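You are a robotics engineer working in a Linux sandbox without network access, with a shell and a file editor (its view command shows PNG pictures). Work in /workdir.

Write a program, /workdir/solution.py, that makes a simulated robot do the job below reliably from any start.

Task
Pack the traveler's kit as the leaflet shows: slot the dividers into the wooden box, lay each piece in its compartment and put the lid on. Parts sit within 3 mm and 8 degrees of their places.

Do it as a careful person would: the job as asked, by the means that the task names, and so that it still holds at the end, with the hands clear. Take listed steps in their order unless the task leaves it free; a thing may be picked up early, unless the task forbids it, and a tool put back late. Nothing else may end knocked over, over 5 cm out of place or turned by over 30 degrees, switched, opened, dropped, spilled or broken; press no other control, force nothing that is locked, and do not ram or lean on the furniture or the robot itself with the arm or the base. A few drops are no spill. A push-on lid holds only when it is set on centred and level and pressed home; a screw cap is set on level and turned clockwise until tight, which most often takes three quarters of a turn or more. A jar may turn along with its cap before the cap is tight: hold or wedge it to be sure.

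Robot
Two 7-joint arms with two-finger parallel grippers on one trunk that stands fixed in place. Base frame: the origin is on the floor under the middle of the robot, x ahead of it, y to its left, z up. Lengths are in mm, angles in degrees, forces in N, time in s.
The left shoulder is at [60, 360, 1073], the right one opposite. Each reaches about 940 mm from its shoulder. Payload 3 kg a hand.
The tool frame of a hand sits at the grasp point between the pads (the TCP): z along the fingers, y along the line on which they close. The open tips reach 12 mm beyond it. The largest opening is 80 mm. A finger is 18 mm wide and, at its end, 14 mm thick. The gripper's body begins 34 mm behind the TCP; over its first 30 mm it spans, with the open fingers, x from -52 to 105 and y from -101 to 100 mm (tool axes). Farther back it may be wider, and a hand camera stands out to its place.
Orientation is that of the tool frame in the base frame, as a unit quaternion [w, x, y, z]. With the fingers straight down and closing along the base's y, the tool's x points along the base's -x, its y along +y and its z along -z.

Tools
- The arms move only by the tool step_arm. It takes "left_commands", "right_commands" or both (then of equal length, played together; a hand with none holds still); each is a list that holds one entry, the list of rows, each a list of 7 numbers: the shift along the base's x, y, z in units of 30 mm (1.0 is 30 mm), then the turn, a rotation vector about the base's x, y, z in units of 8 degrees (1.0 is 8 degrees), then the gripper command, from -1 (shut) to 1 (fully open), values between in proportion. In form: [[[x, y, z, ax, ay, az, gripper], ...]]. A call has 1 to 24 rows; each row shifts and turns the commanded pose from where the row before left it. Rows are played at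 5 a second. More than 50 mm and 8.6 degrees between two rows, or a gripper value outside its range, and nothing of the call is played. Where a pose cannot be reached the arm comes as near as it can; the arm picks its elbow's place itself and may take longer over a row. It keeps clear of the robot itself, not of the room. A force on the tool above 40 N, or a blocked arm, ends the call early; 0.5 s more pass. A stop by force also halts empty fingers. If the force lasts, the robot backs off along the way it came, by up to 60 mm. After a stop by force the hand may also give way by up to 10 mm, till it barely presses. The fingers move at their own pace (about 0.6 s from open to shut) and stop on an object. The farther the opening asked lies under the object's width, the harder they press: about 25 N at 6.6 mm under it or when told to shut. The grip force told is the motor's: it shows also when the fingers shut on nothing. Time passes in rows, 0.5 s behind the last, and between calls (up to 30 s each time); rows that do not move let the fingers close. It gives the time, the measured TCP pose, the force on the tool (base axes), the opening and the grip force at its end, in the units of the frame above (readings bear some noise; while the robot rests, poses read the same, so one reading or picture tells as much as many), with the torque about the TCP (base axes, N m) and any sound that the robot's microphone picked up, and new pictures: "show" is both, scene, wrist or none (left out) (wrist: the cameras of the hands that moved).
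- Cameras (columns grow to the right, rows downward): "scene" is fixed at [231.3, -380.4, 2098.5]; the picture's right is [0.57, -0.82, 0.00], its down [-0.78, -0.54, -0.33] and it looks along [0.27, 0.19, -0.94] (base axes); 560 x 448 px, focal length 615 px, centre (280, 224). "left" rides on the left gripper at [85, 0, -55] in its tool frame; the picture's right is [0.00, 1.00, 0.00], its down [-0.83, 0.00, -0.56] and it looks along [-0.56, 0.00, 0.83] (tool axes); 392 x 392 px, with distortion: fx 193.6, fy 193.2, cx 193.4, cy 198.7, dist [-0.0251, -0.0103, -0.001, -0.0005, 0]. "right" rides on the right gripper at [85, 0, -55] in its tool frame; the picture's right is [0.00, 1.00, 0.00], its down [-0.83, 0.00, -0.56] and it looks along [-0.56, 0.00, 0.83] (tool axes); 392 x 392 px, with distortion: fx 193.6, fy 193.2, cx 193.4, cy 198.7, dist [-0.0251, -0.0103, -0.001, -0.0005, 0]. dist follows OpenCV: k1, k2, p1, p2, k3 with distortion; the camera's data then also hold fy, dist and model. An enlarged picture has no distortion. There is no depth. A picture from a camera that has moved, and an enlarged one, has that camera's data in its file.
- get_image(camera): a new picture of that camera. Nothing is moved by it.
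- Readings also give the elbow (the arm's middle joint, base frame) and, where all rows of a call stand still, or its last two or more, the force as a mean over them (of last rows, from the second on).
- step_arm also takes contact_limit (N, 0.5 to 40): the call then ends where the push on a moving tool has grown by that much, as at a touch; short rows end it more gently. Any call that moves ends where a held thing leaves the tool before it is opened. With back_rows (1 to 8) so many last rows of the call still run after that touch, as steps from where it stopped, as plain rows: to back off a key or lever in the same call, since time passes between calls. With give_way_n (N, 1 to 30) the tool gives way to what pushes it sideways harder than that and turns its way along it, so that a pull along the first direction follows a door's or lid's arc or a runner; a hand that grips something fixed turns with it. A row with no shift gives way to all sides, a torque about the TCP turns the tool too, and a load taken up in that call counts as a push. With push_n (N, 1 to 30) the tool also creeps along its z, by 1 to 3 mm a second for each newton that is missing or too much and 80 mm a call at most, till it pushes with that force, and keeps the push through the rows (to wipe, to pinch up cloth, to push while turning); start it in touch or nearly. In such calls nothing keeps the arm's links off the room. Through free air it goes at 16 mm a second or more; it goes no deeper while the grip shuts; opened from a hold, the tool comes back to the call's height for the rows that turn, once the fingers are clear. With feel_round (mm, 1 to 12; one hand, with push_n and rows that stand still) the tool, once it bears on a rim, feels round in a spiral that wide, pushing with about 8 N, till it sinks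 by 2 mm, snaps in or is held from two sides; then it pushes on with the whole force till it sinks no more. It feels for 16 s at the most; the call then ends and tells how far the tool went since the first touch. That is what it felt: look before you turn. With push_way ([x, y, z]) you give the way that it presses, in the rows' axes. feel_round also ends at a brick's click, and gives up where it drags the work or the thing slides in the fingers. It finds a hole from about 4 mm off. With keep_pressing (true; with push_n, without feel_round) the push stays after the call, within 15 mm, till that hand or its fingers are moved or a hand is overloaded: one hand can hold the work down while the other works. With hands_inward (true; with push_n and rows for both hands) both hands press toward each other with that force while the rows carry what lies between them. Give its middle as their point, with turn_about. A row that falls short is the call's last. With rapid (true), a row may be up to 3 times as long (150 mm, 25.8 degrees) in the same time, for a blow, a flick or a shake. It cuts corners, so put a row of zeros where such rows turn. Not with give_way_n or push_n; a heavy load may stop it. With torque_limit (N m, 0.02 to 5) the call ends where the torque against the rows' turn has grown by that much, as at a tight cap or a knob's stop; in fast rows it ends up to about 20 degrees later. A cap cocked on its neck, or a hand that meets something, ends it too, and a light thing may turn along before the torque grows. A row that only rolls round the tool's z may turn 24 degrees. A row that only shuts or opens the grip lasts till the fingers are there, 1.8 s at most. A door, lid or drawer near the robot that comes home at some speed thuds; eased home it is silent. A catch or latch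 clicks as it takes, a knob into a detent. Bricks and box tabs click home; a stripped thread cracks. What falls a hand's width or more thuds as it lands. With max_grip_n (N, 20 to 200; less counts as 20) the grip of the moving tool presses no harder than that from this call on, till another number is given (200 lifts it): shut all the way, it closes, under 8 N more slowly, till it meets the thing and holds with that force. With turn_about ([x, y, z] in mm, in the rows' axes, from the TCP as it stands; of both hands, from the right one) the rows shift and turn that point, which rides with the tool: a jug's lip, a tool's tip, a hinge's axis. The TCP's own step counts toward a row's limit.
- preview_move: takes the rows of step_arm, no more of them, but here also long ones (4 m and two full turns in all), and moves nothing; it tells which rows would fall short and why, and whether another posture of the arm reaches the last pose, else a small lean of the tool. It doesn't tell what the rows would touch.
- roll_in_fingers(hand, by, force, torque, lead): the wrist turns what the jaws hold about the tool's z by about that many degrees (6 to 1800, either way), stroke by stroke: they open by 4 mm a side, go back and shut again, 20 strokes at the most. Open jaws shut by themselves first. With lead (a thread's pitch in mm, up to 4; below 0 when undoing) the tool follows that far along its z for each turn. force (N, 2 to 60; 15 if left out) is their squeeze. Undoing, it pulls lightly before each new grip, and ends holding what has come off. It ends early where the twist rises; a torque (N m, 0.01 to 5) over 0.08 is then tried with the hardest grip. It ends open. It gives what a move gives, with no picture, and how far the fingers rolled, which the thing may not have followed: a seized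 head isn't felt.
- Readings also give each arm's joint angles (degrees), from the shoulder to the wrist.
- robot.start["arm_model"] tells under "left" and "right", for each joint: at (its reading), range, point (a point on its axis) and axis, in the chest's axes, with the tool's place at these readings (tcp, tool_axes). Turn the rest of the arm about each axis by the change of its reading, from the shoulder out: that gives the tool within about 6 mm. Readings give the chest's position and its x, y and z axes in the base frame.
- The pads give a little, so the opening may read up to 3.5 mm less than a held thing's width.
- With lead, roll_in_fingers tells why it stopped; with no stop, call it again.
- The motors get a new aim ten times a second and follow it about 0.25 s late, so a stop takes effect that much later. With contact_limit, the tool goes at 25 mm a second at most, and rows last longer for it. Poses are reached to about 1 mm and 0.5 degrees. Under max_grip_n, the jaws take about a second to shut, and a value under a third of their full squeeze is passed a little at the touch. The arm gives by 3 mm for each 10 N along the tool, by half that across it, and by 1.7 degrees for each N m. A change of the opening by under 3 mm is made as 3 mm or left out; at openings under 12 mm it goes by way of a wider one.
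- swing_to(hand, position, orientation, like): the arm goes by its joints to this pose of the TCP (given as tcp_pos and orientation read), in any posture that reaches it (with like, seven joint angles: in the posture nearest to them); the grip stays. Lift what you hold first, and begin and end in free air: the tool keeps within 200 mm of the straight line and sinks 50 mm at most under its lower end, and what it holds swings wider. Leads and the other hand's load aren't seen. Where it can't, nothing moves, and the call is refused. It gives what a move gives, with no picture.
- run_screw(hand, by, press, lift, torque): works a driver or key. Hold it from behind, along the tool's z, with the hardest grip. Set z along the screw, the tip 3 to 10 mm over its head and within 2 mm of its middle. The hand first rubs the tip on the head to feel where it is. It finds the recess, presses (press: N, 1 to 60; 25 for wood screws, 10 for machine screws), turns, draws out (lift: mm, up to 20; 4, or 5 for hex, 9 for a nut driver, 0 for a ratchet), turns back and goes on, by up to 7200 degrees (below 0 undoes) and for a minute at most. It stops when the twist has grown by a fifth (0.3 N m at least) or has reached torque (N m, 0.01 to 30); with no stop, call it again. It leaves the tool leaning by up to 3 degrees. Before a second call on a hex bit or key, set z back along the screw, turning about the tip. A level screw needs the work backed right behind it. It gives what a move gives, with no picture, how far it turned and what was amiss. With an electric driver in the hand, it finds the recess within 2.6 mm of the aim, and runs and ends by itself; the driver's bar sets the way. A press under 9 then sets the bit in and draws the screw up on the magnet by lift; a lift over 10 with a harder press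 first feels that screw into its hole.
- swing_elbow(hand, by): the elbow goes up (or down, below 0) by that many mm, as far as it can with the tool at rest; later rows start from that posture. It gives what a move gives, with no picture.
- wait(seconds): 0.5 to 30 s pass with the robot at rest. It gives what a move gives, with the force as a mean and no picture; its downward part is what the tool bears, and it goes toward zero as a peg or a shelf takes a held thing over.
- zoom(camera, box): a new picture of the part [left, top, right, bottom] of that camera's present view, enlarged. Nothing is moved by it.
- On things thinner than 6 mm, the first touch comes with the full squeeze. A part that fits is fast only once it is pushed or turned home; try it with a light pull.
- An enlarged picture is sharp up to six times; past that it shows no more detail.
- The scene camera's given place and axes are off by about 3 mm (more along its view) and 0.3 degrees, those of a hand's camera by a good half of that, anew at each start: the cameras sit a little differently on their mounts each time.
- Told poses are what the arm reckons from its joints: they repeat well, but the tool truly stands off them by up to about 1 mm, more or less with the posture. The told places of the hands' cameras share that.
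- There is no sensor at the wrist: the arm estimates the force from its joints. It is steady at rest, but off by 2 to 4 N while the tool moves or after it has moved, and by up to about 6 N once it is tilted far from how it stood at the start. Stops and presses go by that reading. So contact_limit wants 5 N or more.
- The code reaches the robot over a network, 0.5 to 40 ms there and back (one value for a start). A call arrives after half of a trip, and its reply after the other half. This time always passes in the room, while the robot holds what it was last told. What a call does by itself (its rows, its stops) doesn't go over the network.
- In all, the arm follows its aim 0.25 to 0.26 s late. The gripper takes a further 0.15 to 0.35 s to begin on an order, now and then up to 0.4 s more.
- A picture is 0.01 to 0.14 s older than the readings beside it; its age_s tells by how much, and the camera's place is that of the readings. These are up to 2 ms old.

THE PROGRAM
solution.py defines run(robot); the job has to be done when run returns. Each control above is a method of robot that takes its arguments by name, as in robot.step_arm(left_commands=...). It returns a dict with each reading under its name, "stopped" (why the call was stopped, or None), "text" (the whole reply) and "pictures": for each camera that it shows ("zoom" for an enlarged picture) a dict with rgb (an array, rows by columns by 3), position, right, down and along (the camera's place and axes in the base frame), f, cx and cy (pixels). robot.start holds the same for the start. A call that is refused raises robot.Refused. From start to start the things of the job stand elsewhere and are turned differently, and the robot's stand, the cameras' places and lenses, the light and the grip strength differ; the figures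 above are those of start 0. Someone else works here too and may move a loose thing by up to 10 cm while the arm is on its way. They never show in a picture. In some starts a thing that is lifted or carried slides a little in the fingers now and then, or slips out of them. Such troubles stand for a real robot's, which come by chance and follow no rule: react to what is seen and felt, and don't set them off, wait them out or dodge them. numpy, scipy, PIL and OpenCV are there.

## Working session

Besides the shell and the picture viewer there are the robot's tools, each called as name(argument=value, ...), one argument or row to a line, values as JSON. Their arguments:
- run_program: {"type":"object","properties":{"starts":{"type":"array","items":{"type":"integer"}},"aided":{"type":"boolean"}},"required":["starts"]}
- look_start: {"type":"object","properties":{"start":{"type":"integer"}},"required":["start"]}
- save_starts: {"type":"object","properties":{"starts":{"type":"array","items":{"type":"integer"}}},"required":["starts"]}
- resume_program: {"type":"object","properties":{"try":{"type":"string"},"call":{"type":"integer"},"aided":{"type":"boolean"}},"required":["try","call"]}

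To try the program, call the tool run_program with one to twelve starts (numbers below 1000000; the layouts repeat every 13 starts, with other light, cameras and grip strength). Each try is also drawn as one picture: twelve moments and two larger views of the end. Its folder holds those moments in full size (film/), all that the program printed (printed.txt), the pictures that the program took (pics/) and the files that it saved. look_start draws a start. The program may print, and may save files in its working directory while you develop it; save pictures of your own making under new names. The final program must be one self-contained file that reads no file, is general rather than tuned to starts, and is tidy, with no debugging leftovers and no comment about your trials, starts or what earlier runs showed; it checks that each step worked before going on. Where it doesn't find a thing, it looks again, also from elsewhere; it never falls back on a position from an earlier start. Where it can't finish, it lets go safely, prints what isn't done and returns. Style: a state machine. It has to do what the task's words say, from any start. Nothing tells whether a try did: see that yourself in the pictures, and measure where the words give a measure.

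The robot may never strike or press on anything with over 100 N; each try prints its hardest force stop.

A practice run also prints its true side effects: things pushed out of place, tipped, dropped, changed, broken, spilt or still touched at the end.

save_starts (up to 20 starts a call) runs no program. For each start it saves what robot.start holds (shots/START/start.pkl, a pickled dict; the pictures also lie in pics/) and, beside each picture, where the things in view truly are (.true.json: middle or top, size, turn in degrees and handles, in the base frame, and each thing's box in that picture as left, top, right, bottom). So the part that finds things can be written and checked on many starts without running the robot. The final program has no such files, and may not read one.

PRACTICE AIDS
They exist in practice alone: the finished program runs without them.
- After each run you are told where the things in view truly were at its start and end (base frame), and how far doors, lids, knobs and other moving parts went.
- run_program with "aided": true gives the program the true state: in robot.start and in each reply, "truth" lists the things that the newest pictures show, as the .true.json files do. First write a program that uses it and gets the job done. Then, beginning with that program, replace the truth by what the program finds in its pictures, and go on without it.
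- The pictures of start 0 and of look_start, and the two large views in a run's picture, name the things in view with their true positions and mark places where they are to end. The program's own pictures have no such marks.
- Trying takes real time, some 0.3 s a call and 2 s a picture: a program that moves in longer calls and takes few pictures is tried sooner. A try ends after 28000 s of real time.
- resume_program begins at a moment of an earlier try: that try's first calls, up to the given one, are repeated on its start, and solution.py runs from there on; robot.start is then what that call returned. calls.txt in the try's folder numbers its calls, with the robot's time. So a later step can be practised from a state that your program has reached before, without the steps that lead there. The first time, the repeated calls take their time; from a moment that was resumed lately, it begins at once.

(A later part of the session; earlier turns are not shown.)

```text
truly, at the end (base frame, mm): keepsake box middle [813.0, -147.0, 760.0], turned -80.0 degrees; long divider middle [665.0, 130.0, 755.0], turned -90.0 degrees; short divider middle [597.0, 129.0, 755.0], turned -90.0 degrees; short divider middle [631.0, 129.0, 755.0], turned -90.0 degrees; bee seal tin middle [715.0, -478.0, 748.0], turned -172.0 degrees; tree seal tin middle [795.0, -369.0, 748.0], turned 5.0 degrees; teal washi tape middle [791.0, -434.0, 747.0], turned -143.0 degrees; postage stamp box middle [655.0, -57.0, 748.0], turned 104.0 degrees; pink ticket bundle middle [605.0, -291.0, 748.0], turned -173.0 degrees; manila tag bundle middle [930.0, -338.0, 747.0], turned 133.0 degrees; red washi tape middle [855.0, -444.0, 747.0], turned 23.0 degrees; little brass key middle [618.0, -169.0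, 753.0], turned -98.0 degrees; keepsake box lid middle [805.0, 127.0, 756.0], turned -94.0 degrees; divider rest middle [631.0, 129.0, 746.0], turned -90.0 degrees; teal box inner wall middle [735.0, 327.0, 741.0], turned to -0.0 degrees (shut 90.0, open 0.0); key rest middle [617.0, -168.0, 745.0], turned -98.0 degrees
truly, parts that move: teal box left front ear turns from 90 (shut) to 0 (open) degrees: -0 at the start, -0 to -0 on the way, -0 at the end; teal box left side turns from 90 (shut) to 0 (open) degrees: 0 at the start, 0 to 0 on the way, 0 at the end; teal box left back ear turns from 90 (shut) to 0 (open) degrees: 0 at the start, 0 to 0 on the way, 0 at the end; teal box inner wall turns from 90 (shut) to 0 (open) degrees: -0 at the start, -0 to -0 on the way, -0 at the end; teal box wall top turns from 90 (shut) to 0 (open) degrees: -0 at the start, -0 to -0 on the way, -0 at the end
.3, 90.5, -208.6] [0.2, 0.0, -1.4] t 26.1
go right [ 800. -147.  890.] err [-7.6  0.   5.2] 29.95 [-21.3, 86.3, 88.9, 62.8, -86.3, 90.6, -208.6] [0.2, -0.1, -1.3] t 26.9
go right [ 700 -200  900] err [92.4 53.  -4.8] 109.95 [-21.3, 86.3, 88.9, 62.8, -86.3, 90.6, -208.6] [0.3, -0.2, -1.3] t 27.6
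go right [665. 103. 815.] err [-0.1  0.4  0.4] 0.41 [1.1, 84.7, 74.6, 63.2, -78.5, 78.6, -27.5] [1.0, -0.1, -1.1] t 32.5
STOP stopped in row 7 (right hand): the arm was blocked (forearm on something outside); the commanded pose is now the measured one
go right [ 715. -400.  815.] err [-29.8 298.2   1.3] 52.83 [-30.5, 78.2, 73.6, 91.8, -78.3, 73.0, 5.1] [0.2, 0.4, -0.7] t 34.4
STOP stopped in row 2 (right hand): the arm was blocked (forearm on something outside); the commanded pose is now the measured one
go right [ 795. -369.  815.] err [-109.7  267.     0.7] 52.31 [-30.5, 78.1, 73.5, 91.7, -78.0, 72.9, 5.5] [0.3, 0.7, -1.1] t 35.2
STOP stopped in row 2 (right hand): the arm was blocked (forearm on something outside); the commanded pose is now the measured one
go right [ 791. -400.  815.] err [-1.058e+02  2.978e+02 -1.000e-01] 51.7 [-30.4, 78.1, 73.3, 91.6, -77.7, 72.8, 5.9] [0.4, 1.1, -0.8] t 36.0
go right [655. -57. 815.] err [-0.4 -0.4  0.2] 0.16 [-26.3, 75.2, 71.4, 94.1, -75.9, 70.9, 62.9] [0.3, -1.2, -0.5] t 38.0
STOP stopped in row 3 (right hand): the arm was blocked (forearm on something outside); the commanded pose is now the measured one
go right [ 605. -291.  815.] err [ 42.6 211.5   0.7] 0.88 [-28.4, 69.0, 67.1, 98.8, -71.2, 65.3, 61.2] [-0.4, -0.8, -0.7] t 39.8
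STOP stopped in row 2 (right hand): the arm was blocked (forearm on something outside); the commanded pose is now the measured one
go right [ 849.7 -340.   815. ] err [-190.1  245.6    1.3] 1.24 [-27.3, 65.0, 62.9, 98.0, -66.3, 61.7, 57.6] [0.2, -0.8, -0.7] t 41.5
STOP stopped in row 2 (right hand): the arm was blocked (forearm on something outside); the commanded pose is now the measured one
go right [ 849.  -399.7  815. ] err [-177.   288.     1.7] 1.35 [-28.3, 65.0, 62.4, 96.9, -65.6, 61.8, 55.0] [0.7, -0.3, -1.1] t 42.4
STOP stopped in row 2 (right hand): the arm was blocked (forearm on something outside); the commanded pose is now the measured one
go right [ 618. -169.  815.] err [51.3 59.3  2.1] 78.33 [-28.4, 65.0, 62.6, 97.2, -65.7, 61.8, 52.8] [0.9, -0.6, -0.9] t 43.3
go right [721.3  72.3 850. ] err [ 0.3 -0.8 -0.3] 0.28 [8.0, 77.2, 59.7, 49.0, -59.5, 76.8, 49.9] [0.9, -0.1, -1.4] t 44.9

start 9: the program ran to its end; ended at 47 s after 45 calls; force stops 0; side effects: none; picture: runs/008_start9/film.png
truly, at the start (base frame, mm): keepsake box middle [778.0, -140.0, 760.0], turned 78.0 degrees; long divider middle [670.0, 150.0, 755.0], turned -97.0 degrees; short divider middle [602.0, 159.0, 755.0], turned -97.0 degrees; short divider middle [636.0, 155.0, 755.0], turned -97.0 degrees; bee seal tin middle [915.0, -200.0, 748.0], turned 169.0 degrees; tree seal tin middle [600.0, -487.0, 748.0], turned 44.0 degrees; teal washi tape middle [673.0, -336.0, 747.0], turned -7.0 degrees; postage stamp box middle [802.0, -320.0, 748.0], turned 177.0 degrees; pink ticket bundle middle [592.0, -380.0, 748.0], turned 179.0 degrees; manila tag bundle middle [900.0, -484.0, 747.0], turned -163.0 degrees; red washi tape middle [711.0, -440.0, 747.0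], turned 116.0 degrees; little brass key middle [587.0, -82.0, 753.0], turned -78.0 degrees; keepsake box lid middle [805.0, 138.0, 756.0], turned -91.0 degrees; divider rest middle [636.0, 155.0, 746.0], turned -97.0 degrees; key rest middle [586.0, -81.0, 745.0], turned -78.0 degrees; teal box left front ear middle [607.0, 387.0, 741.0], turned to -0.0 degrees (shut 90.0, open 0.0)
truly, at the end (base frame, mm): keepsake box middle [778.0, -140.0, 760.0], turned 78.0 degrees; long divider middle [670.0, 150.0, 755.0], turned -97.0 degrees; short divider middle [602.0, 159.0, 755.0], turned -97.0 degrees; short divider middle [636.0, 155.0, 755.0], turned -97.0 degrees; bee seal tin middle [915.0, -200.0, 748.0], turned 169.0 degrees; tree seal tin middle [600.0, -487.0, 748.0], turned 44.0 degrees; teal washi tape middle [673.0, -336.0, 747.0], turned -7.0 degrees; postage stamp box middle [802.0, -320.0, 748.0], turned 177.0 degrees; pink ticket bundle middle [592.0, -380.0, 748.0], turned 179.0 degrees; manila tag bundle middle [900.0, -484.0, 747.0], turned -163.0 degrees; red washi tape middle [711.0, -440.0, 747.0], turned 116.0 degrees; little brass key middle [587.0, -82.0, 753.0], turned -78.0 degrees; keepsake box lid middle [805.0, 138.0, 756.0], turned -91.0 degrees; divider rest middle [636.0, 155.0, 746.0], turned -97.0 degrees; key rest middle [586.0, -81.0, 745.0], turned -78.0 degrees; teal box inner wall middle [735.0, 327.0, 741.0], turned to -0.0 degrees (shut 90.0, open 0.0)
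truly, parts that move: teal box left front ear turns from 90 (shut) to 0 (open) degrees: -0 at the start, -0 to -0 on the way, -0 at the end; teal box left side turns from 90 (shut) to 0 (open) degrees: 0 at the start, 0 to 0 on the way, 0 at the end; teal box left back ear turns from 90 (shut) to 0 (open) degrees: 0 at the start, 0 to 0 on the way, 0 at the end; teal box inner wall turns from 90 (shut) to 0 (open) degrees: -0 at the start, -0 to -0 on the way, -0 at the end
9, 87.3, -208.9] [-1.1, 1.3, -0.3] t 26.3
go right [ 778. -140.  890.] err [-15.8   0.8   5. ] 24.38 [-26.3, 89.1, 92.8, 73.0, -89.6, 93.0, -208.9] [-0.1, 1.4, -0.6] t 27.1
go right [ 700 -200  900] err [62.2 60.5 -5.2] 104.38 [-26.3, 89.0, 92.8, 73.0, -89.6, 93.0, -208.9] [0.2, 2.0, -0.2] t 27.8
go right [666.7 123.2 815. ] err [-0.2 -1.1  0.4] 0.21 [6.7, 84.8, 72.7, 55.9, -75.8, 79.1, -22.6] [-0.1, -1.6, 0.0] t 33.2
go right [ 836.5 -214.7  815. ] err [-0.   0.1  0.6] 0.57 [-16.0, 84.3, 68.4, 47.8, -70.6, 77.7, 28.7] [-0.3, 1.6, 0.0] t 36.2
STOP stopped in row 3 (right hand): the arm was blocked (forearm on something outside); the commanded pose is now the measured one
go right [ 600. -400.  815.] err [200.3 175.5   0.9] 0.83 [-27.6, 80.9, 70.2, 67.7, -74.0, 75.0, 36.0] [-0.4, -0.6, 0.4] t 38.1
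STOP stopped in row 2 (right hand): the arm was blocked (forearm on something outside); the commanded pose is now the measured one
go right [ 673. -336.  815.] err [119.6 124.5   0.5] 0.97 [-27.5, 80.2, 69.8, 69.8, -73.8, 74.4, 37.6] [-0.6, 0.0, 0.5] t 39.8
STOP stopped in row 2 (right hand): the arm was blocked (forearm on something outside); the commanded pose is now the measured one
go right [ 802. -320.  815.] err [-7.9 95.9  1.3] 1.31 [-28.7, 79.8, 69.5, 70.2, -73.4, 74.1, 36.5] [-1.0, 1.2, -1.9] t 40.7
STOP stopped in row 2 (right hand): the arm was blocked (forearm on something outside); the commanded pose is now the measured one
go right [ 592. -380.  815.] err [201.6 156.4   1. ] 1.31 [-28.7, 79.8, 69.5, 70.3, -73.4, 74.0, 36.6] [-2.3, 1.1, -0.8] t 41.5
STOP stopped in row 2 (right hand): the arm was blocked (forearm on something outside); the commanded pose is now the measured one
go right [ 849.1 -397.6  815. ] err [-5.360e+01  1.703e+02 -1.000e-01] 1.71 [-28.6, 79.8, 69.1, 69.7, -72.9, 73.9, 35.3] [-1.4, 0.8, -0.3] t 42.5
STOP stopped in row 2 (right hand): the arm was blocked (forearm on something outside); the commanded pose is now the measured one
go right [ 711. -400.  815.] err [ 83.6 174.   -0.5] 1.78 [-28.5, 79.8, 69.1, 69.9, -72.8, 73.9, 35.3] [-1.0, 0.1, -0.5] t 43.2
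STOP stopped in row 2 (right hand): the arm was blocked (forearm on something outside); the commanded pose is now the measured one
go right [587. -82. 815.] err [ 204.1 -127.6   -1.8] 99.02 [-27.2, 79.6, 68.7, 69.9, -72.6, 73.7, 35.3] [-0.5, -1.5, -0.3] t 44.9
go right [716.8  79.  850. ] err [-1.4  1.2 -0.5] 0.34 [7.5, 80.9, 68.0, 48.0, -68.3, 80.4, 51.7] [-3.2, 1.4, 0.8] t 47.2

start 10: the program ran to its end; ended at 44 s after 45 calls; force stops 0; side effects: none; picture: runs/008_start10/film.png
truly, at the start (base frame, mm): keepsake box middle [822.0, -175.0, 760.0], turned -94.0 degrees; long divider middle [681.0, 100.0, 755.0], turned -98.0 degrees; short divider middle [613.0, 109.0, 755.0], turned -98.0 degrees; short divider middle [647.0, 104.0, 755.0], turned -98.0 degrees; bee seal tin middle [896.0, -469.0, 748.0], turned 110.0 degrees; tree seal tin middle [586.0, -432.0, 748.0], turned -15.0 degrees; teal washi tape middle [693.0, -348.0, 747.0], turned 130.0 degrees; postage stamp box middle [684.0, -201.0, 748.0], turned -83.0 degrees; pink ticket bundle middle [707.0, -427.0, 748.0], turned 46.0 degrees; manila tag bundle middle [858.0, -379.0, 747.0], turned 159.0 degrees; red washi tape middle [698.0, -513.0, 747.0], turned 148.0 degrees; little brass key middle [594.0, -101.0, 753.0], turned -77.0 degrees; keepsake box lid middle [826.0, 84.0, 756.0], turned -89.0 degrees; key rest middle [593.0, -100.0, 745.0], turned -77.0 degrees; divider rest middle [647.0, 104.0, 746.0], turned -98.0 degrees; teal box left front ear middle [607.0, 337.0, 741.0], turned to -0.0 degrees (shut 90.0, open 0.0)
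truly, at the end (base frame, mm): keepsake box middle [822.0, -175.0, 760.0], turned -94.0 degrees; long divider middle [681.0, 100.0, 755.0], turned -98.0 degrees; short divider middle [613.0, 109.0, 755.0], turned -98.0 degrees; short divider middle [647.0, 104.0, 755.0], turned -98.0 degrees; bee seal tin middle [896.0, -469.0, 748.0], turned 110.0 degrees; tree seal tin middle [586.0, -432.0, 748.0], turned -15.0 degrees; teal washi tape middle [693.0, -348.0, 747.0], turned 130.0 degrees; postage stamp box middle [684.0, -201.0, 748.0], turned -83.0 degrees; pink ticket bundle middle [707.0, -427.0, 748.0], turned 46.0 degrees; manila tag bundle middle [858.0, -379.0, 747.0], turned 159.0 degrees; red washi tape middle [698.0, -513.0, 747.0], turned 148.0 degrees; little brass key middle [594.0, -101.0, 753.0], turned -77.0 degrees; keepsake box lid middle [826.0, 84.0, 756.0], turned -89.0 degrees; divider rest middle [647.0, 104.0, 746.0], turned -98.0 degrees; key rest middle [593.0, -100.0, 745.0], turned -77.0 degrees; teal box inner wall middle [735.0, 277.0, 741.0], turned to -0.0 degrees (shut 90.0, open 0.0)
truly, parts that move: teal box left front ear turns from 90 (shut) to 0 (open) degrees: -0 at the start, -0 to -0 on the way, -0 at the end; teal box left side turns from 90 (shut) to 0 (open) degrees: 0 at the start, 0 to 0 on the way, 0 at the end; teal box left back ear turns from 90 (shut) to 0 (open) degrees: 0 at the start, 0 to 0 on the way, 0 at the end; teal box inner wall turns from 90 (shut) to 0 (open) degrees: -0 at the start, -0 to -0 on the way, -0 at the end
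28.4, 65.7, -154.1] [-0.8, 3.1, -2.0] t 22.4
go right [ 792. -175.  900.] err [ 4.6 -1.2 -4.9] 71.51 [-24.0, 82.1, 83.1, 64.2, -79.9, 87.3, -209.0] [-0.9, 1.4, -4.2] t 25.1
go right [ 800. -175.  890.] err [-3.5 -0.8  5.6] 31.6 [-24.2, 86.1, 88.9, 64.1, -86.0, 90.8, -208.6] [-1.0, 1.8, -2.2] t 25.8
go right [ 700 -200  900] err [96.2 24.2 -3.8] 111.6 [-24.2, 86.1, 88.9, 64.0, -86.0, 90.8, -208.6] [-1.0, 2.1, -1.2] t 26.6
go right [677.2  73.3 815. ] err [ 0.2 -0.9  0.1] 0.26 [-2.8, 83.7, 73.8, 66.0, -77.6, 78.2, -21.0] [-0.2, 0.8, -2.6] t 31.7
go right [ 849.1 -397.8  815. ] err [-0.8 -0.6 -0.4] 0.16 [-29.2, 84.7, 69.1, 47.4, -71.6, 78.4, 15.3] [-0.7, 2.0, -1.3] t 35.2
STOP stopped in row 3 (right hand): the arm was blocked (forearm on something outside); the commanded pose is now the measured one
go right [ 586. -400.  815.] err [234.3   9.5   0.5] 0.75 [-38.0, 82.0, 70.5, 63.6, -74.2, 76.2, 21.8] [-0.2, 2.3, -1.3] t 36.1
STOP stopped in row 1 (right hand): the arm was blocked (forearm on something outside); the commanded pose is now the measured one
go right [ 693. -348.  815.] err [ 1.275e+02 -4.250e+01  1.000e-01] 0.75 [-37.9, 82.0, 70.3, 63.5, -74.1, 76.1, 21.8] [0.7, 0.2, -0.8] t 36.9
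STOP stopped in row 2 (right hand): the arm was blocked (forearm on something outside); the commanded pose is now the measured one
go right [ 684. -201.  815.] err [ 135.5 -185.4   -1.4] 0.75 [-37.8, 81.9, 70.2, 64.0, -74.1, 75.9, 22.2] [1.0, 0.3, -3.0] t 37.6
STOP stopped in row 2 (right hand): the arm was blocked (forearm on something outside); the commanded pose is now the measured one
go right [ 707. -400.  815.] err [112.2  14.9  -1.5] 0.75 [-37.8, 81.9, 70.2, 64.2, -74.1, 75.8, 22.4] [0.5, 0.3, -2.7] t 38.3
go right [ 849.8 -378.8  815. ] err [-0.4 -0.7 -0.2] 0.16 [-27.7, 84.9, 69.4, 47.1, -71.9, 78.6, 16.5] [-0.4, 0.6, -0.4] t 39.3
STOP stopped in row 3 (right hand): the arm was blocked (forearm on something outside); the commanded pose is now the measured one
go right [ 698. -400.  815.] err [117.8  25.7  -0.5] 0.9 [-37.6, 80.5, 68.8, 65.8, -72.5, 74.8, 23.4] [0.0, 3.7, -1.9] t 40.3
STOP stopped in row 1 (right hand): the arm was blocked (forearm on something outside); the commanded pose is now the measured one
go right [ 594. -101.  815.] err [ 220.7 -270.9   -1.5] 101.97 [-37.6, 80.5, 68.7, 66.1, -72.5, 74.7, 23.3] [-1.8, 2.6, -1.2] t 41.1
go right [743.5  36.2 850. ] err [ 0.5 -1.2 -0.6] 0.2 [3.3, 81.9, 70.0, 47.9, -70.4, 81.1, 48.1] [0.0, -0.7, -2.4] t 43.8

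start 11: the program ran to its end; ended at 45 s after 45 calls; force stops 0; side effects: none; picture: runs/008_start11/film.png
truly, at the start (base frame, mm): keepsake box middle [800.0, -153.0, 760.0], turned 43.0 degrees; long divider middle [637.0, 121.0, 755.0], turned -89.0 degrees; short divider middle [569.0, 120.0, 755.0], turned -89.0 degrees; short divider middle [603.0, 120.0, 755.0], turned -89.0 degrees; bee seal tin middle [570.0, -193.0, 748.0], turned -122.0 degrees; tree seal tin middle [805.0, -473.0, 748.0], turned 10.0 degrees; teal washi tape middle [684.0, -462.0, 747.0], turned -25.0 degrees; postage stamp box middle [651.0, -357.0, 748.0], turned 68.0 degrees; pink ticket bundle middle [609.0, -70.0, 748.0], turned 13.0 degrees; manila tag bundle middle [883.0, -423.0, 747.0], turned 5.0 degrees; red washi tape middle [842.0, -347.0, 747.0], turned -36.0 degrees; little brass key middle [631.0, -161.0, 753.0], turned -90.0 degrees; keepsake box lid middle [810.0, 127.0, 756.0], turned -96.0 degrees; divider rest middle [603.0, 120.0, 746.0], turned -89.0 degrees; teal box left front ear middle [607.0, 387.0, 741.0], turned to -0.0 degrees (shut 90.0, open 0.0); key rest middle [630.0, -160.0, 745.0], turned -90.0 degrees
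truly, at the end (base frame, mm): keepsake box middle [800.0, -153.0, 760.0], turned 43.0 degrees; long divider middle [637.0, 121.0, 755.0], turned -89.0 degrees; short divider middle [569.0, 120.0, 755.0], turned -89.0 degrees; short divider middle [603.0, 120.0, 755.0], turned -89.0 degrees; bee seal tin middle [570.0, -193.0, 748.0], turned -122.0 degrees; tree seal tin middle [805.0, -473.0, 748.0], turned 10.0 degrees; teal washi tape middle [684.0, -462.0, 747.0], turned -25.0 degrees; postage stamp box middle [651.0, -357.0, 748.0], turned 68.0 degrees; pink ticket bundle middle [609.0, -70.0, 748.0], turned 13.0 degrees; manila tag bundle middle [883.0, -423.0, 747.0], turned 5.0 degrees; red washi tape middle [842.0, -347.0, 747.0], turned -36.0 degrees; little brass key middle [631.0, -161.0, 753.0], turned -90.0 degrees; keepsake box lid middle [810.0, 127.0, 756.0], turned -96.0 degrees; divider rest middle [603.0, 120.0, 746.0], turned -89.0 degrees; key rest middle [630.0, -160.0, 745.0], turned -90.0 degrees; teal box inner wall middle [735.0, 327.0, 741.0], turned to -0.0 degrees (shut 90.0, open 0.0)
truly, parts that move: teal box left front ear turns from 90 (shut) to 0 (open) degrees: -0 at the start, -0 to -0 on the way, -0 at the end; teal box left side turns from 90 (shut) to 0 (open) degrees: 0 at the start, 0 to 0 on the way, 0 at the end; teal box left back ear turns from 90 (shut) to 0 (open) degrees: 0 at the start, 0 to 0 on the way, 0 at the end; teal box inner wall turns from 90 (shut) to 0 (open) degrees: -0 at the start, -0 to -0 on the way, -0 at the end
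7] [-0.2, -1.1, 1.5] t 26.0
go right [ 800. -153.  890.] err [-14.6   0.1   4.4] 28.97 [-23.4, 84.1, 86.1, 66.0, -83.0, 89.0, -208.7] [-0.7, -0.6, 2.1] t 26.7
go right [ 700 -200  900] err [84.4 46.2 -6.3] 108.39 [-23.8, 90.0, 94.0, 66.5, -91.6, 93.8, -208.9] [-0.6, 0.6, 1.6] t 27.4
go right [637.5  94.  815. ] err [ 0.2  0.4 -0.5] 0.45 [-4.3, 84.4, 76.3, 73.2, -80.8, 78.8, -23.3] [-0.8, -0.6, -0.5] t 32.4
STOP stopped in row 9 (right hand): the arm was blocked (forearm on something outside); the commanded pose is now the measured one
go right [ 570. -193.  815.] err [ 30.8 145.6   1. ] 44.31 [-30.1, 72.9, 72.3, 105.0, -77.6, 68.5, 25.7] [-0.1, 0.8, 2.2] t 35.3
STOP stopped in row 2 (right hand): the arm was blocked (forearm on something outside); the commanded pose is now the measured one
go right [ 805. -400.  815.] err [-198.7  344.4    2.2] 43.18 [-30.8, 72.6, 72.2, 104.8, -77.2, 68.4, 25.8] [-0.4, 0.0, 0.9] t 36.1
STOP stopped in row 2 (right hand): the arm was blocked (forearm on something outside); the commanded pose is now the measured one
go right [ 684. -400.  815.] err [-80.1 345.6   1.4] 43.18 [-29.2, 68.1, 68.7, 105.4, -72.9, 64.3, 25.1] [-0.7, -0.8, 0.8] t 37.7
STOP stopped in row 2 (right hand): the arm was blocked (forearm on something outside); the commanded pose is now the measured one
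go right [ 651. -357.  815.] err [-46.1 294.5   2.1] 41.95 [-30.2, 67.6, 68.6, 106.1, -72.7, 63.9, 25.8] [-1.4, -1.2, 1.4] t 38.6
go right [609. -70. 815.] err [-0.7 -0.1 -0.6] 0.26 [-29.1, 64.5, 65.6, 105.8, -69.1, 61.7, 66.0] [-2.4, 0.4, 0.6] t 40.3
STOP stopped in row 2 (right hand): the arm was blocked (forearm on something outside); the commanded pose is now the measured one
go right [ 849.1 -398.4  815. ] err [-232.6  320.1   -0.4] 0.26 [-29.5, 64.5, 65.4, 105.1, -68.8, 61.6, 64.3] [-1.4, 0.7, 0.3] t 41.1
STOP stopped in row 2 (right hand): the arm was blocked (forearm on something outside); the commanded pose is now the measured one
go right [ 842. -347.  815.] err [-2.212e+02  2.666e+02 -1.000e-01] 0.81 [-29.5, 64.5, 65.2, 104.6, -68.6, 61.6, 63.1] [-0.4, 0.6, 0.3] t 42.0
STOP stopped in row 2 (right hand): the arm was blocked (forearm on something outside); the commanded pose is now the measured one
go right [ 631. -161.  815.] err [-13.5  82.7   0.2] 84.61 [-28.1, 61.9, 63.0, 105.2, -65.9, 59.4, 58.1] [-0.6, -0.4, 1.1] t 43.7
go right [722.6  70.2 850. ] err [ 0.  -1.4  0. ] 0.34 [8.5, 76.7, 58.2, 48.5, -58.0, 76.9, 49.4] [-0.8, -1.0, 1.3] t 45.2
```

```bash
cd /workdir; ls runs; for d in runs/0{08,09,1?}*; do echo $d $(grep -c STOP $d/printed.txt) $(ls $d | grep pkl); done
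```

```text
002_start2
003_start2
004_start2
005_start2
006_start2
007_start3
008_start0
008_start1
008_start10
008_start11
008_start2
008_start3
008_start4
008_start5
008_start6
008_start7
008_start8
008_start9
runs/008_start0 7 out.pkl
runs/008_start1 5 out.pkl
runs/008_start10 6 out.pkl
runs/008_start11 7 out.pkl
runs/008_start2 8 out.pkl
runs/008_start3 6 out.pkl
runs/008_start4 3 out.pkl
runs/008_start5 7 out.pkl
runs/008_start6 7 out.pkl
runs/008_start7 8 out.pkl
runs/008_start8 7 out.pkl
runs/008_start9 7 out.pkl
runs/009*
runs/01?*grep: runs/009*/printed.txt: No such file or directory
ls: cannot access 'runs/009*': No such file or directory
grep: runs/01?*/printed.txt: No such file or directory
ls: cannot access 'runs/01?*': No such file or directory
```

```bash
cd /workdir; ls; ls dev runs view; cat dev/x0.py; cat dev/e6.py
```

```text
dev
pics
runs
shots
solution.py
start0
view
dev:
d2.pkl
d3.pkl
d4.pkl
e1.py
e2.py
e3.py
e4.py
e5.py
e6.py
x0.py

runs:
002_start2
003_start2
004_start2
005_start2
006_start2
007_start3
008_start0
008_start1
008_start10
008_start11
008_start2
008_start3
008_start4
008_start5
008_start6
008_start7
008_start8
008_start9

view:
a.png
b.png
m0.png
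m1.png
m2.png
import numpy as np, pickle, cv2
from scipy.spatial.transform import Rotation as Rot
def Rq(q): return Rot.from_quat([q[1],q[2],q[3],q[0]]).as_matrix()
def qR(R):
    q=Rot.from_matrix(R).as_quat(); return [float(q[3]),float(q[0]),float(q[1]),float(q[2])]
def Rz(a): return Rot.from_euler('z',a,degrees=True).as_matrix()
def Ry(a): return Rot.from_euler('y',a,degrees=True).as_matrix()
def Rx(a): return Rot.from_euler('x',a,degrees=True).as_matrix()
DOWN=np.diag([-1.,1,-1])
class A:
    def __init__(s,robot): s.r=robot; s.st=robot.start; s.g={'left':1,'right':1}
    def pose(s,h): return np.array(s.st[h+'_tcp_pos']),Rq(s.st[h+'_orientation'])
    def rows(s,h,p,R,step=40,ang=7.5,g=None):
        p0,R0=s.pose(h); d=np.array(p,float)-p0; w=np.degrees(Rot.from_matrix(R@R0.T).as_rotvec())
        n=max(1,int(np.ceil(max(np.linalg.norm(d)/step,np.linalg.norm(w)/ang))))
        return [[*map(float,d/n/30),*map(float,w/n/8),s.g[h] if g is None else g] for _ in range(n)]
    def go(s,h,p,R,step=40,ang=7.5,**k):
        rows=s.rows(h,p,R,step,ang)
        while rows:
            s.st=s.r.step_arm(**{h+'_commands':[rows[:24]]},**k); rows=rows[24:]
            if s.st['stopped']: print('STOP',s.st['stopped']); break
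        p1,R1=s.pose(h)
        print('go',h,np.round(p,1),'err',np.round(p1-p,1),round(np.degrees(Rot.from_matrix(R1@R.T).magnitude()),2),s.st[h+'_joint angles'],s.st[h+'_ft_force'],'t',s.st['t'])
    def grip(s,h,w,n=1,**k):
        s.g[h]=w/40-1
        s.st=s.r.step_arm(**{h+'_commands':[[[0,0,0,0,0,0,s.g[h]]]*n]},**k)
        print('grip',w,s.st[h+'_width'],s.st[h+'_finger_force'],s.st[h+'_ft_force'],'t',s.st['t'])
    def zoomat(s,cam,X,z):
        if cam=='scene': c=s.r.start['pictures']['scene']; C=c['position']; M=np.array([c['right'],c['down'],c['along']]); W,H=560,448
        else:
            c=s.r.start['pictures'][cam]; p,R=s.pose(cam); C=p+R@[85,0,-55]; M=np.array([[0,1,0],[-.8264,0,-.5632],[-.5632,0,.8264]])@R.T; W=H=392
        v=M@(np.array(X)-C); u=c['f']*v[:2]/v[2]+[c['cx'],c['cy']]
        b=[u[0]-W/2/z,u[1]-H/2/z,u[0]+W/2/z,u[1]+H/2/z]
        try: return s.r.zoom(camera=cam,box=[int(round(x)) for x in b])['pictures']['zoom']
        except s.r.Refused as e: print('refused',e,b)
def run(robot):
    a=A(robot); out={}
    T={}
    for t in robot.start['truth'] if isinstance(robot.start['truth'],list) else robot.start['truth']['things']: T[t['name']+(str(round(t['centre'][0])) if 'short' in t['name'] else '')]=t
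    def keep(name,r,h):
        out.setdefault(name,[]).append(dict(r['pictures']['zoom'],tcp=a.pose(h)[0],R=a.pose(h)[1],w=a.st[h+'_width'],truth=r.get('truth')))
    def box(name,b,h='right'): keep(name,robot.zoom(camera=h,box=b),h)
    def shot(name,X,z,h='right'):
        c=robot.start['pictures'][h]; p,R=a.pose(h); C=p+R@[85,0,-55]; M=np.array([[0,1,0],[-.8264,0,-.5632],[-.5632,0,.8264]])@R.T
        v=M@(np.array(X)-C); u=c['f']*v[:2]/v[2]+[c['cx'],c['cy']]; s=int(392/z)
        u=np.clip(np.round(u-s/2),0,392-s).astype(int).tolist()
        box(name,u+[u[0]+s,u[1]+s],h)
    a.go('left',[430,430,1050],DOWN)
    box('lfing',[70,200,322,392],'left')
    for az in (38,18,-2):
        d=np.array([np.cos(np.radians(az)),np.sin(np.radians(az))])
        a.go('right',[*(np.array([60,-360])+645*d),1085],Rz(az)@DOWN)
        box('survey',[78,0,308,230])
        for t in out['survey'][-1]['truth'] or []:
            if 'short' not in t['name']: T[t['name']]=t
    a.go('right',[650,-300,900],DOWN)
    a.grip('right',30)
    shot('fing',a.pose('right')[0],3.5)
    a.grip('right',80)
    B=np.array(T['keepsake box']['centre'])
    for yaw in (0,90,180,-80):
        a.go('right',[B[0]-30+40*np.cos(np.radians(yaw))*0,B[1],900],Rz(yaw/2)@DOWN)
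        a.go('right',[min(B[0],800),B[1],890],Rz(yaw)@DOWN)
        shot('box',B,1.25)
    a.go('right',[700,-200,900],DOWN)
    for n,t in T.items():
        if n in('keepsake box','leaflet','key rest','divider rest') or 'teal box' in n or 'short' in n: continue
        X=np.array(t['centre']); P=X.copy(); P[2]=815; P[1]=max(P[1],-400); yaw=0
        if 'long' in n: yaw=t['yaw']+180-0; P[:2]+=27*np.array([np.cos(np.radians(t['yaw'])),np.sin(np.radians(t['yaw']))])
        if 'key'==n[-3:]: yaw=(t['yaw']+180)
        if 'lid' in n: P[2]=850
        r=P[:2]-[60,-360]; P[:2]=np.array([60,-360])+r*min(1,790/np.linalg.norm(r))
        a.go('right',P,Rz(yaw)@DOWN)
        shot(n,X,1.2 if 'lid' in n or 'long' in n else 2.6)
    pickle.dump(out,open('out.pkl','wb'))
```

View /workdir/start0/pics/000_scene.png

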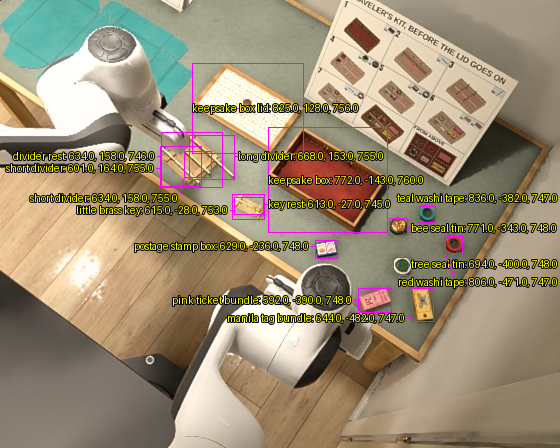

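```bash
cd /workdir; ls shots/0 shots/0/pics; python3 -c "
import json
d=json.load(open('shots/0/pics/000_scene.true.json'))
print(type(d))
L=d if isinstance(d,list) else d['things']
for t in L: print(t)
"; grep -c . runs/008_start0/calls.txt; head -30 runs/008_start0/calls.txt
```

```text
shots/0:
pics
start.pkl

shots/0/pics:
000_left.json
000_left.png
000_left.true.json
000_right.json
000_right.png
000_right.true.json
000_scene.json
000_scene.png
000_scene.true.json
<class 'dict'>
{'name': 'keepsake box', 'centre': [772.0, -143.0, 760.0], 'size': [237.0, 147.0, 40.0], 'yaw': -89.0, 'tilt': 0, 'foot_top_z': [740.0, 780.0], 'box': [268, 127, 387, 232]}
{'name': 'long divider', 'centre': [668.0, 153.0, 755.0], 'size': [224.0, 3.0, 22.0], 'yaw': -99.0, 'tilt': 0, 'foot_top_z': [744.0, 766.0], 'box': [189, 135, 234, 179]}
{'name': 'short divider', 'centre': [601.0, 164.0, 755.0], 'size': [134.0, 3.0, 22.0], 'yaw': -99.0, 'tilt': 0, 'foot_top_z': [744.0, 766.0], 'box': [160, 146, 201, 186]}
{'name': 'short divider', 'centre': [634.0, 158.0, 755.0], 'size': [134.0, 3.0, 22.0], 'yaw': -99.0, 'tilt': 0, 'foot_top_z': [744.0, 766.0], 'box': [184, 151, 211, 177]}
{'name': 'bee seal tin', 'centre': [771.0, -343.0, 748.0], 'size': [40.0, 40.0, 16.0], 'yaw': 51.0, 'tilt': 0, 'foot_top_z': [740.0, 756.0], 'box': [389, 218, 407, 235]}
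{'name': 'tree seal tin', 'centre': [694.0, -400.0, 748.0], 'size': [40.0, 40.0, 16.0], 'yaw': 107.0, 'tilt': 0, 'foot_top_z': [740.0, 756.0], 'box': [393, 257, 411, 275]}
{'name': 'teal washi tape', 'centre': [836.0, -382.0, 747.0], 'size': [35.0, 35.0, 15.0], 'yaw': -91.0, 'tilt': 0, 'foot_top_z': [740.0, 755.0], 'box': [419, 206, 435, 222]}
{'name': 'postage stamp box', 'centre': [629.0, -236.0, 748.0], 'size': [46.0, 33.0, 16.0], 'yaw': -45.0, 'tilt': 0, 'foot_top_z': [740.0, 756.0], 'box': [315, 240, 337, 258]}
{'name': 'pink ticket bundle', 'centre': [592.0, -390.0, 748.0], 'size': [64.0, 32.0, 16.0], 'yaw': 144.0, 'tilt': 0, 'foot_top_z': [740.0, 756.0], 'box': [358, 288, 391, 312]}
{'name': 'manila tag bundle', 'centre': [644.0, -482.0, 747.0], 'size': [70.0, 35.0, 15.0], 'yaw': 40.0, 'tilt': 0, 'foot_top_z': [740.0, 755.0], 'box': [411, 288, 433, 321]}
{'name': 'red washi tape', 'centre': [806.0, -471.0, 747.0], 'size': [35.0, 35.0, 15.0], 'yaw': -8.0, 'tilt': 0, 'foot_top_z': [740.0, 755.0], 'box': [445, 236, 462, 253]}
{'name': 'little brass key', 'centre': [615.0, -28.0, 753.0], 'size': [78.0, 20.0, 6.0], 'yaw': -84.0, 'tilt': 0, 'foot_top_z': [751.0, 756.0], 'box': [234, 197, 263, 214]}
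{'name': 'keepsake box lid', 'centre': [825.0, 128.0, 756.0], 'size': [237.0, 147.0, 32.0], 'yaw': -89.0, 'tilt': 0, 'foot_top_z': [740.0, 772.0], 'box': [192, 63, 303, 153]}
{'name': 'divider rest', 'centre': [634.0, 158.0, 746.0], 'size': [110.0, 100.0, 12.0], 'yaw': -99.0, 'tilt': 0, 'foot_top_z': [740.0, 752.0], 'box': [161, 132, 222, 187]}
{'name': 'key rest', 'centre': [613.0, -27.0, 745.0], 'size': [70.0, 32.0, 11.0], 'yaw': -84.0, 'tilt': 0, 'foot_top_z': [740.0, 751.0], 'box': [232, 194, 264, 219]}
{'name': 'teal box left front ear', 'centre': [607.0, 387.0, 741.0], 'handles': [[618.0, 365.0, 741.0]], 'moves': 'turns', 'axis': [-1.0, 0.0, 0.0], 'pivot': [606.0, 417.0, 741.0], 'now': -0.0, 'shut_open': [90.0, 0.0]}
45
1 2.9 s step_arm
2 2.9 s zoom
3 5.4 s step_arm
4 5.5 s zoom
5 7.2 s step_arm
6 7.2 s zoom
7 8.9 s step_arm
8 8.9 s zoom
9 10.7 s step_arm
10 12.0 s step_arm
11 12.0 s zoom
12 13.5 s step_arm
13 15.1 s step_arm
14 16.5 s step_arm
15 16.5 s zoom
16 18.4 s step_arm
17 20.4 s step_arm
18 20.5 s zoom
19 21.2 s step_arm
20 25.0 s step_arm
21 25.0 s zoom
22 28.0 s step_arm
23 28.7 s step_arm
24 28.7 s zoom
25 29.4 s step_arm
26 34.8 s step_arm
27 34.8 s zoom
28 37.8 s step_arm
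29 37.8 s zoom
30 38.6 s step_arm
```

```bash
cd /workdir; cat > dev/layouts.py <<'E'
import json,glob,numpy as np,pickle
def truth(s):
    T={}
    for c in ('scene','right','left'):
        d=json.load(open(f'/workdir/shots/{s}/pics/000_{c}.true.json'))
        for t in d['things']:
            if 'size' not in t: continue
            n=t['name']
            if 'short' in n: n+=str(round(t['centre'][0]))
            T[n]=t
    return T
if __name__=='__main__':
    import cv2
    ims=[]
    for s in range(20):
        T=truth(s); im=np.full((480,720,3),255,np.uint8)
        sc=0.85
        P=lambda x,y:(int((280-y)*sc),int((1040-x)*sc))
        for r in (797,850,890): cv2.circle(im,P(60,-360),int(r*sc),(200,200,255),1); cv2.circle(im,P(60,360),int(r*sc),(255,200,200),1)
        for n,t in T.items():
            c=np.array(t['centre'][:2]); a=np.radians(t['yaw']); u=np.array([np.cos(a),np.sin(a)]); v=np.array([-u[1],u[0]])
            if 'tin' in n or 'tape' in n: cv2.circle(im,P(*c),int(t['size'][0]/2*sc),(0,0,0),1)
            else:
                q=[c+u*i*t['size'][0]/2+v*j*t['size'][1]/2 for i,j in((1,1),(1,-1),(-1,-1),(-1,1))]
                cv2.polylines(im,[np.array([P(*p) for p in q])],True,(0,0,0),1)
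            if 'rest' not in n and 'div' not in n:
                cv2.arrowedLine(im,P(*c),P(*(c+u*30)),(0,0,255),1,tipLength=.3); cv2.putText(im,n.replace('keepsake ','').replace('little brass ','')[:7],P(*(c+[-12,20])),0,.4,(0,120,0))
        cv2.putText(im,str(s),(5,25),0,.9,(0,0,0),2); cv2.rectangle(im,(0,0),(719,479),(0,0,0)); ims.append(im)
    for k in range(3):
        g=ims[k*6:k*6+6]
        cv2.imwrite(f'/workdir/view/lay{k}.png',np.vstack([np.hstack(g[i:i+2]) for i in (0,2,4)]))
E
python3 dev/layouts.py
```

```text
(no output)
```

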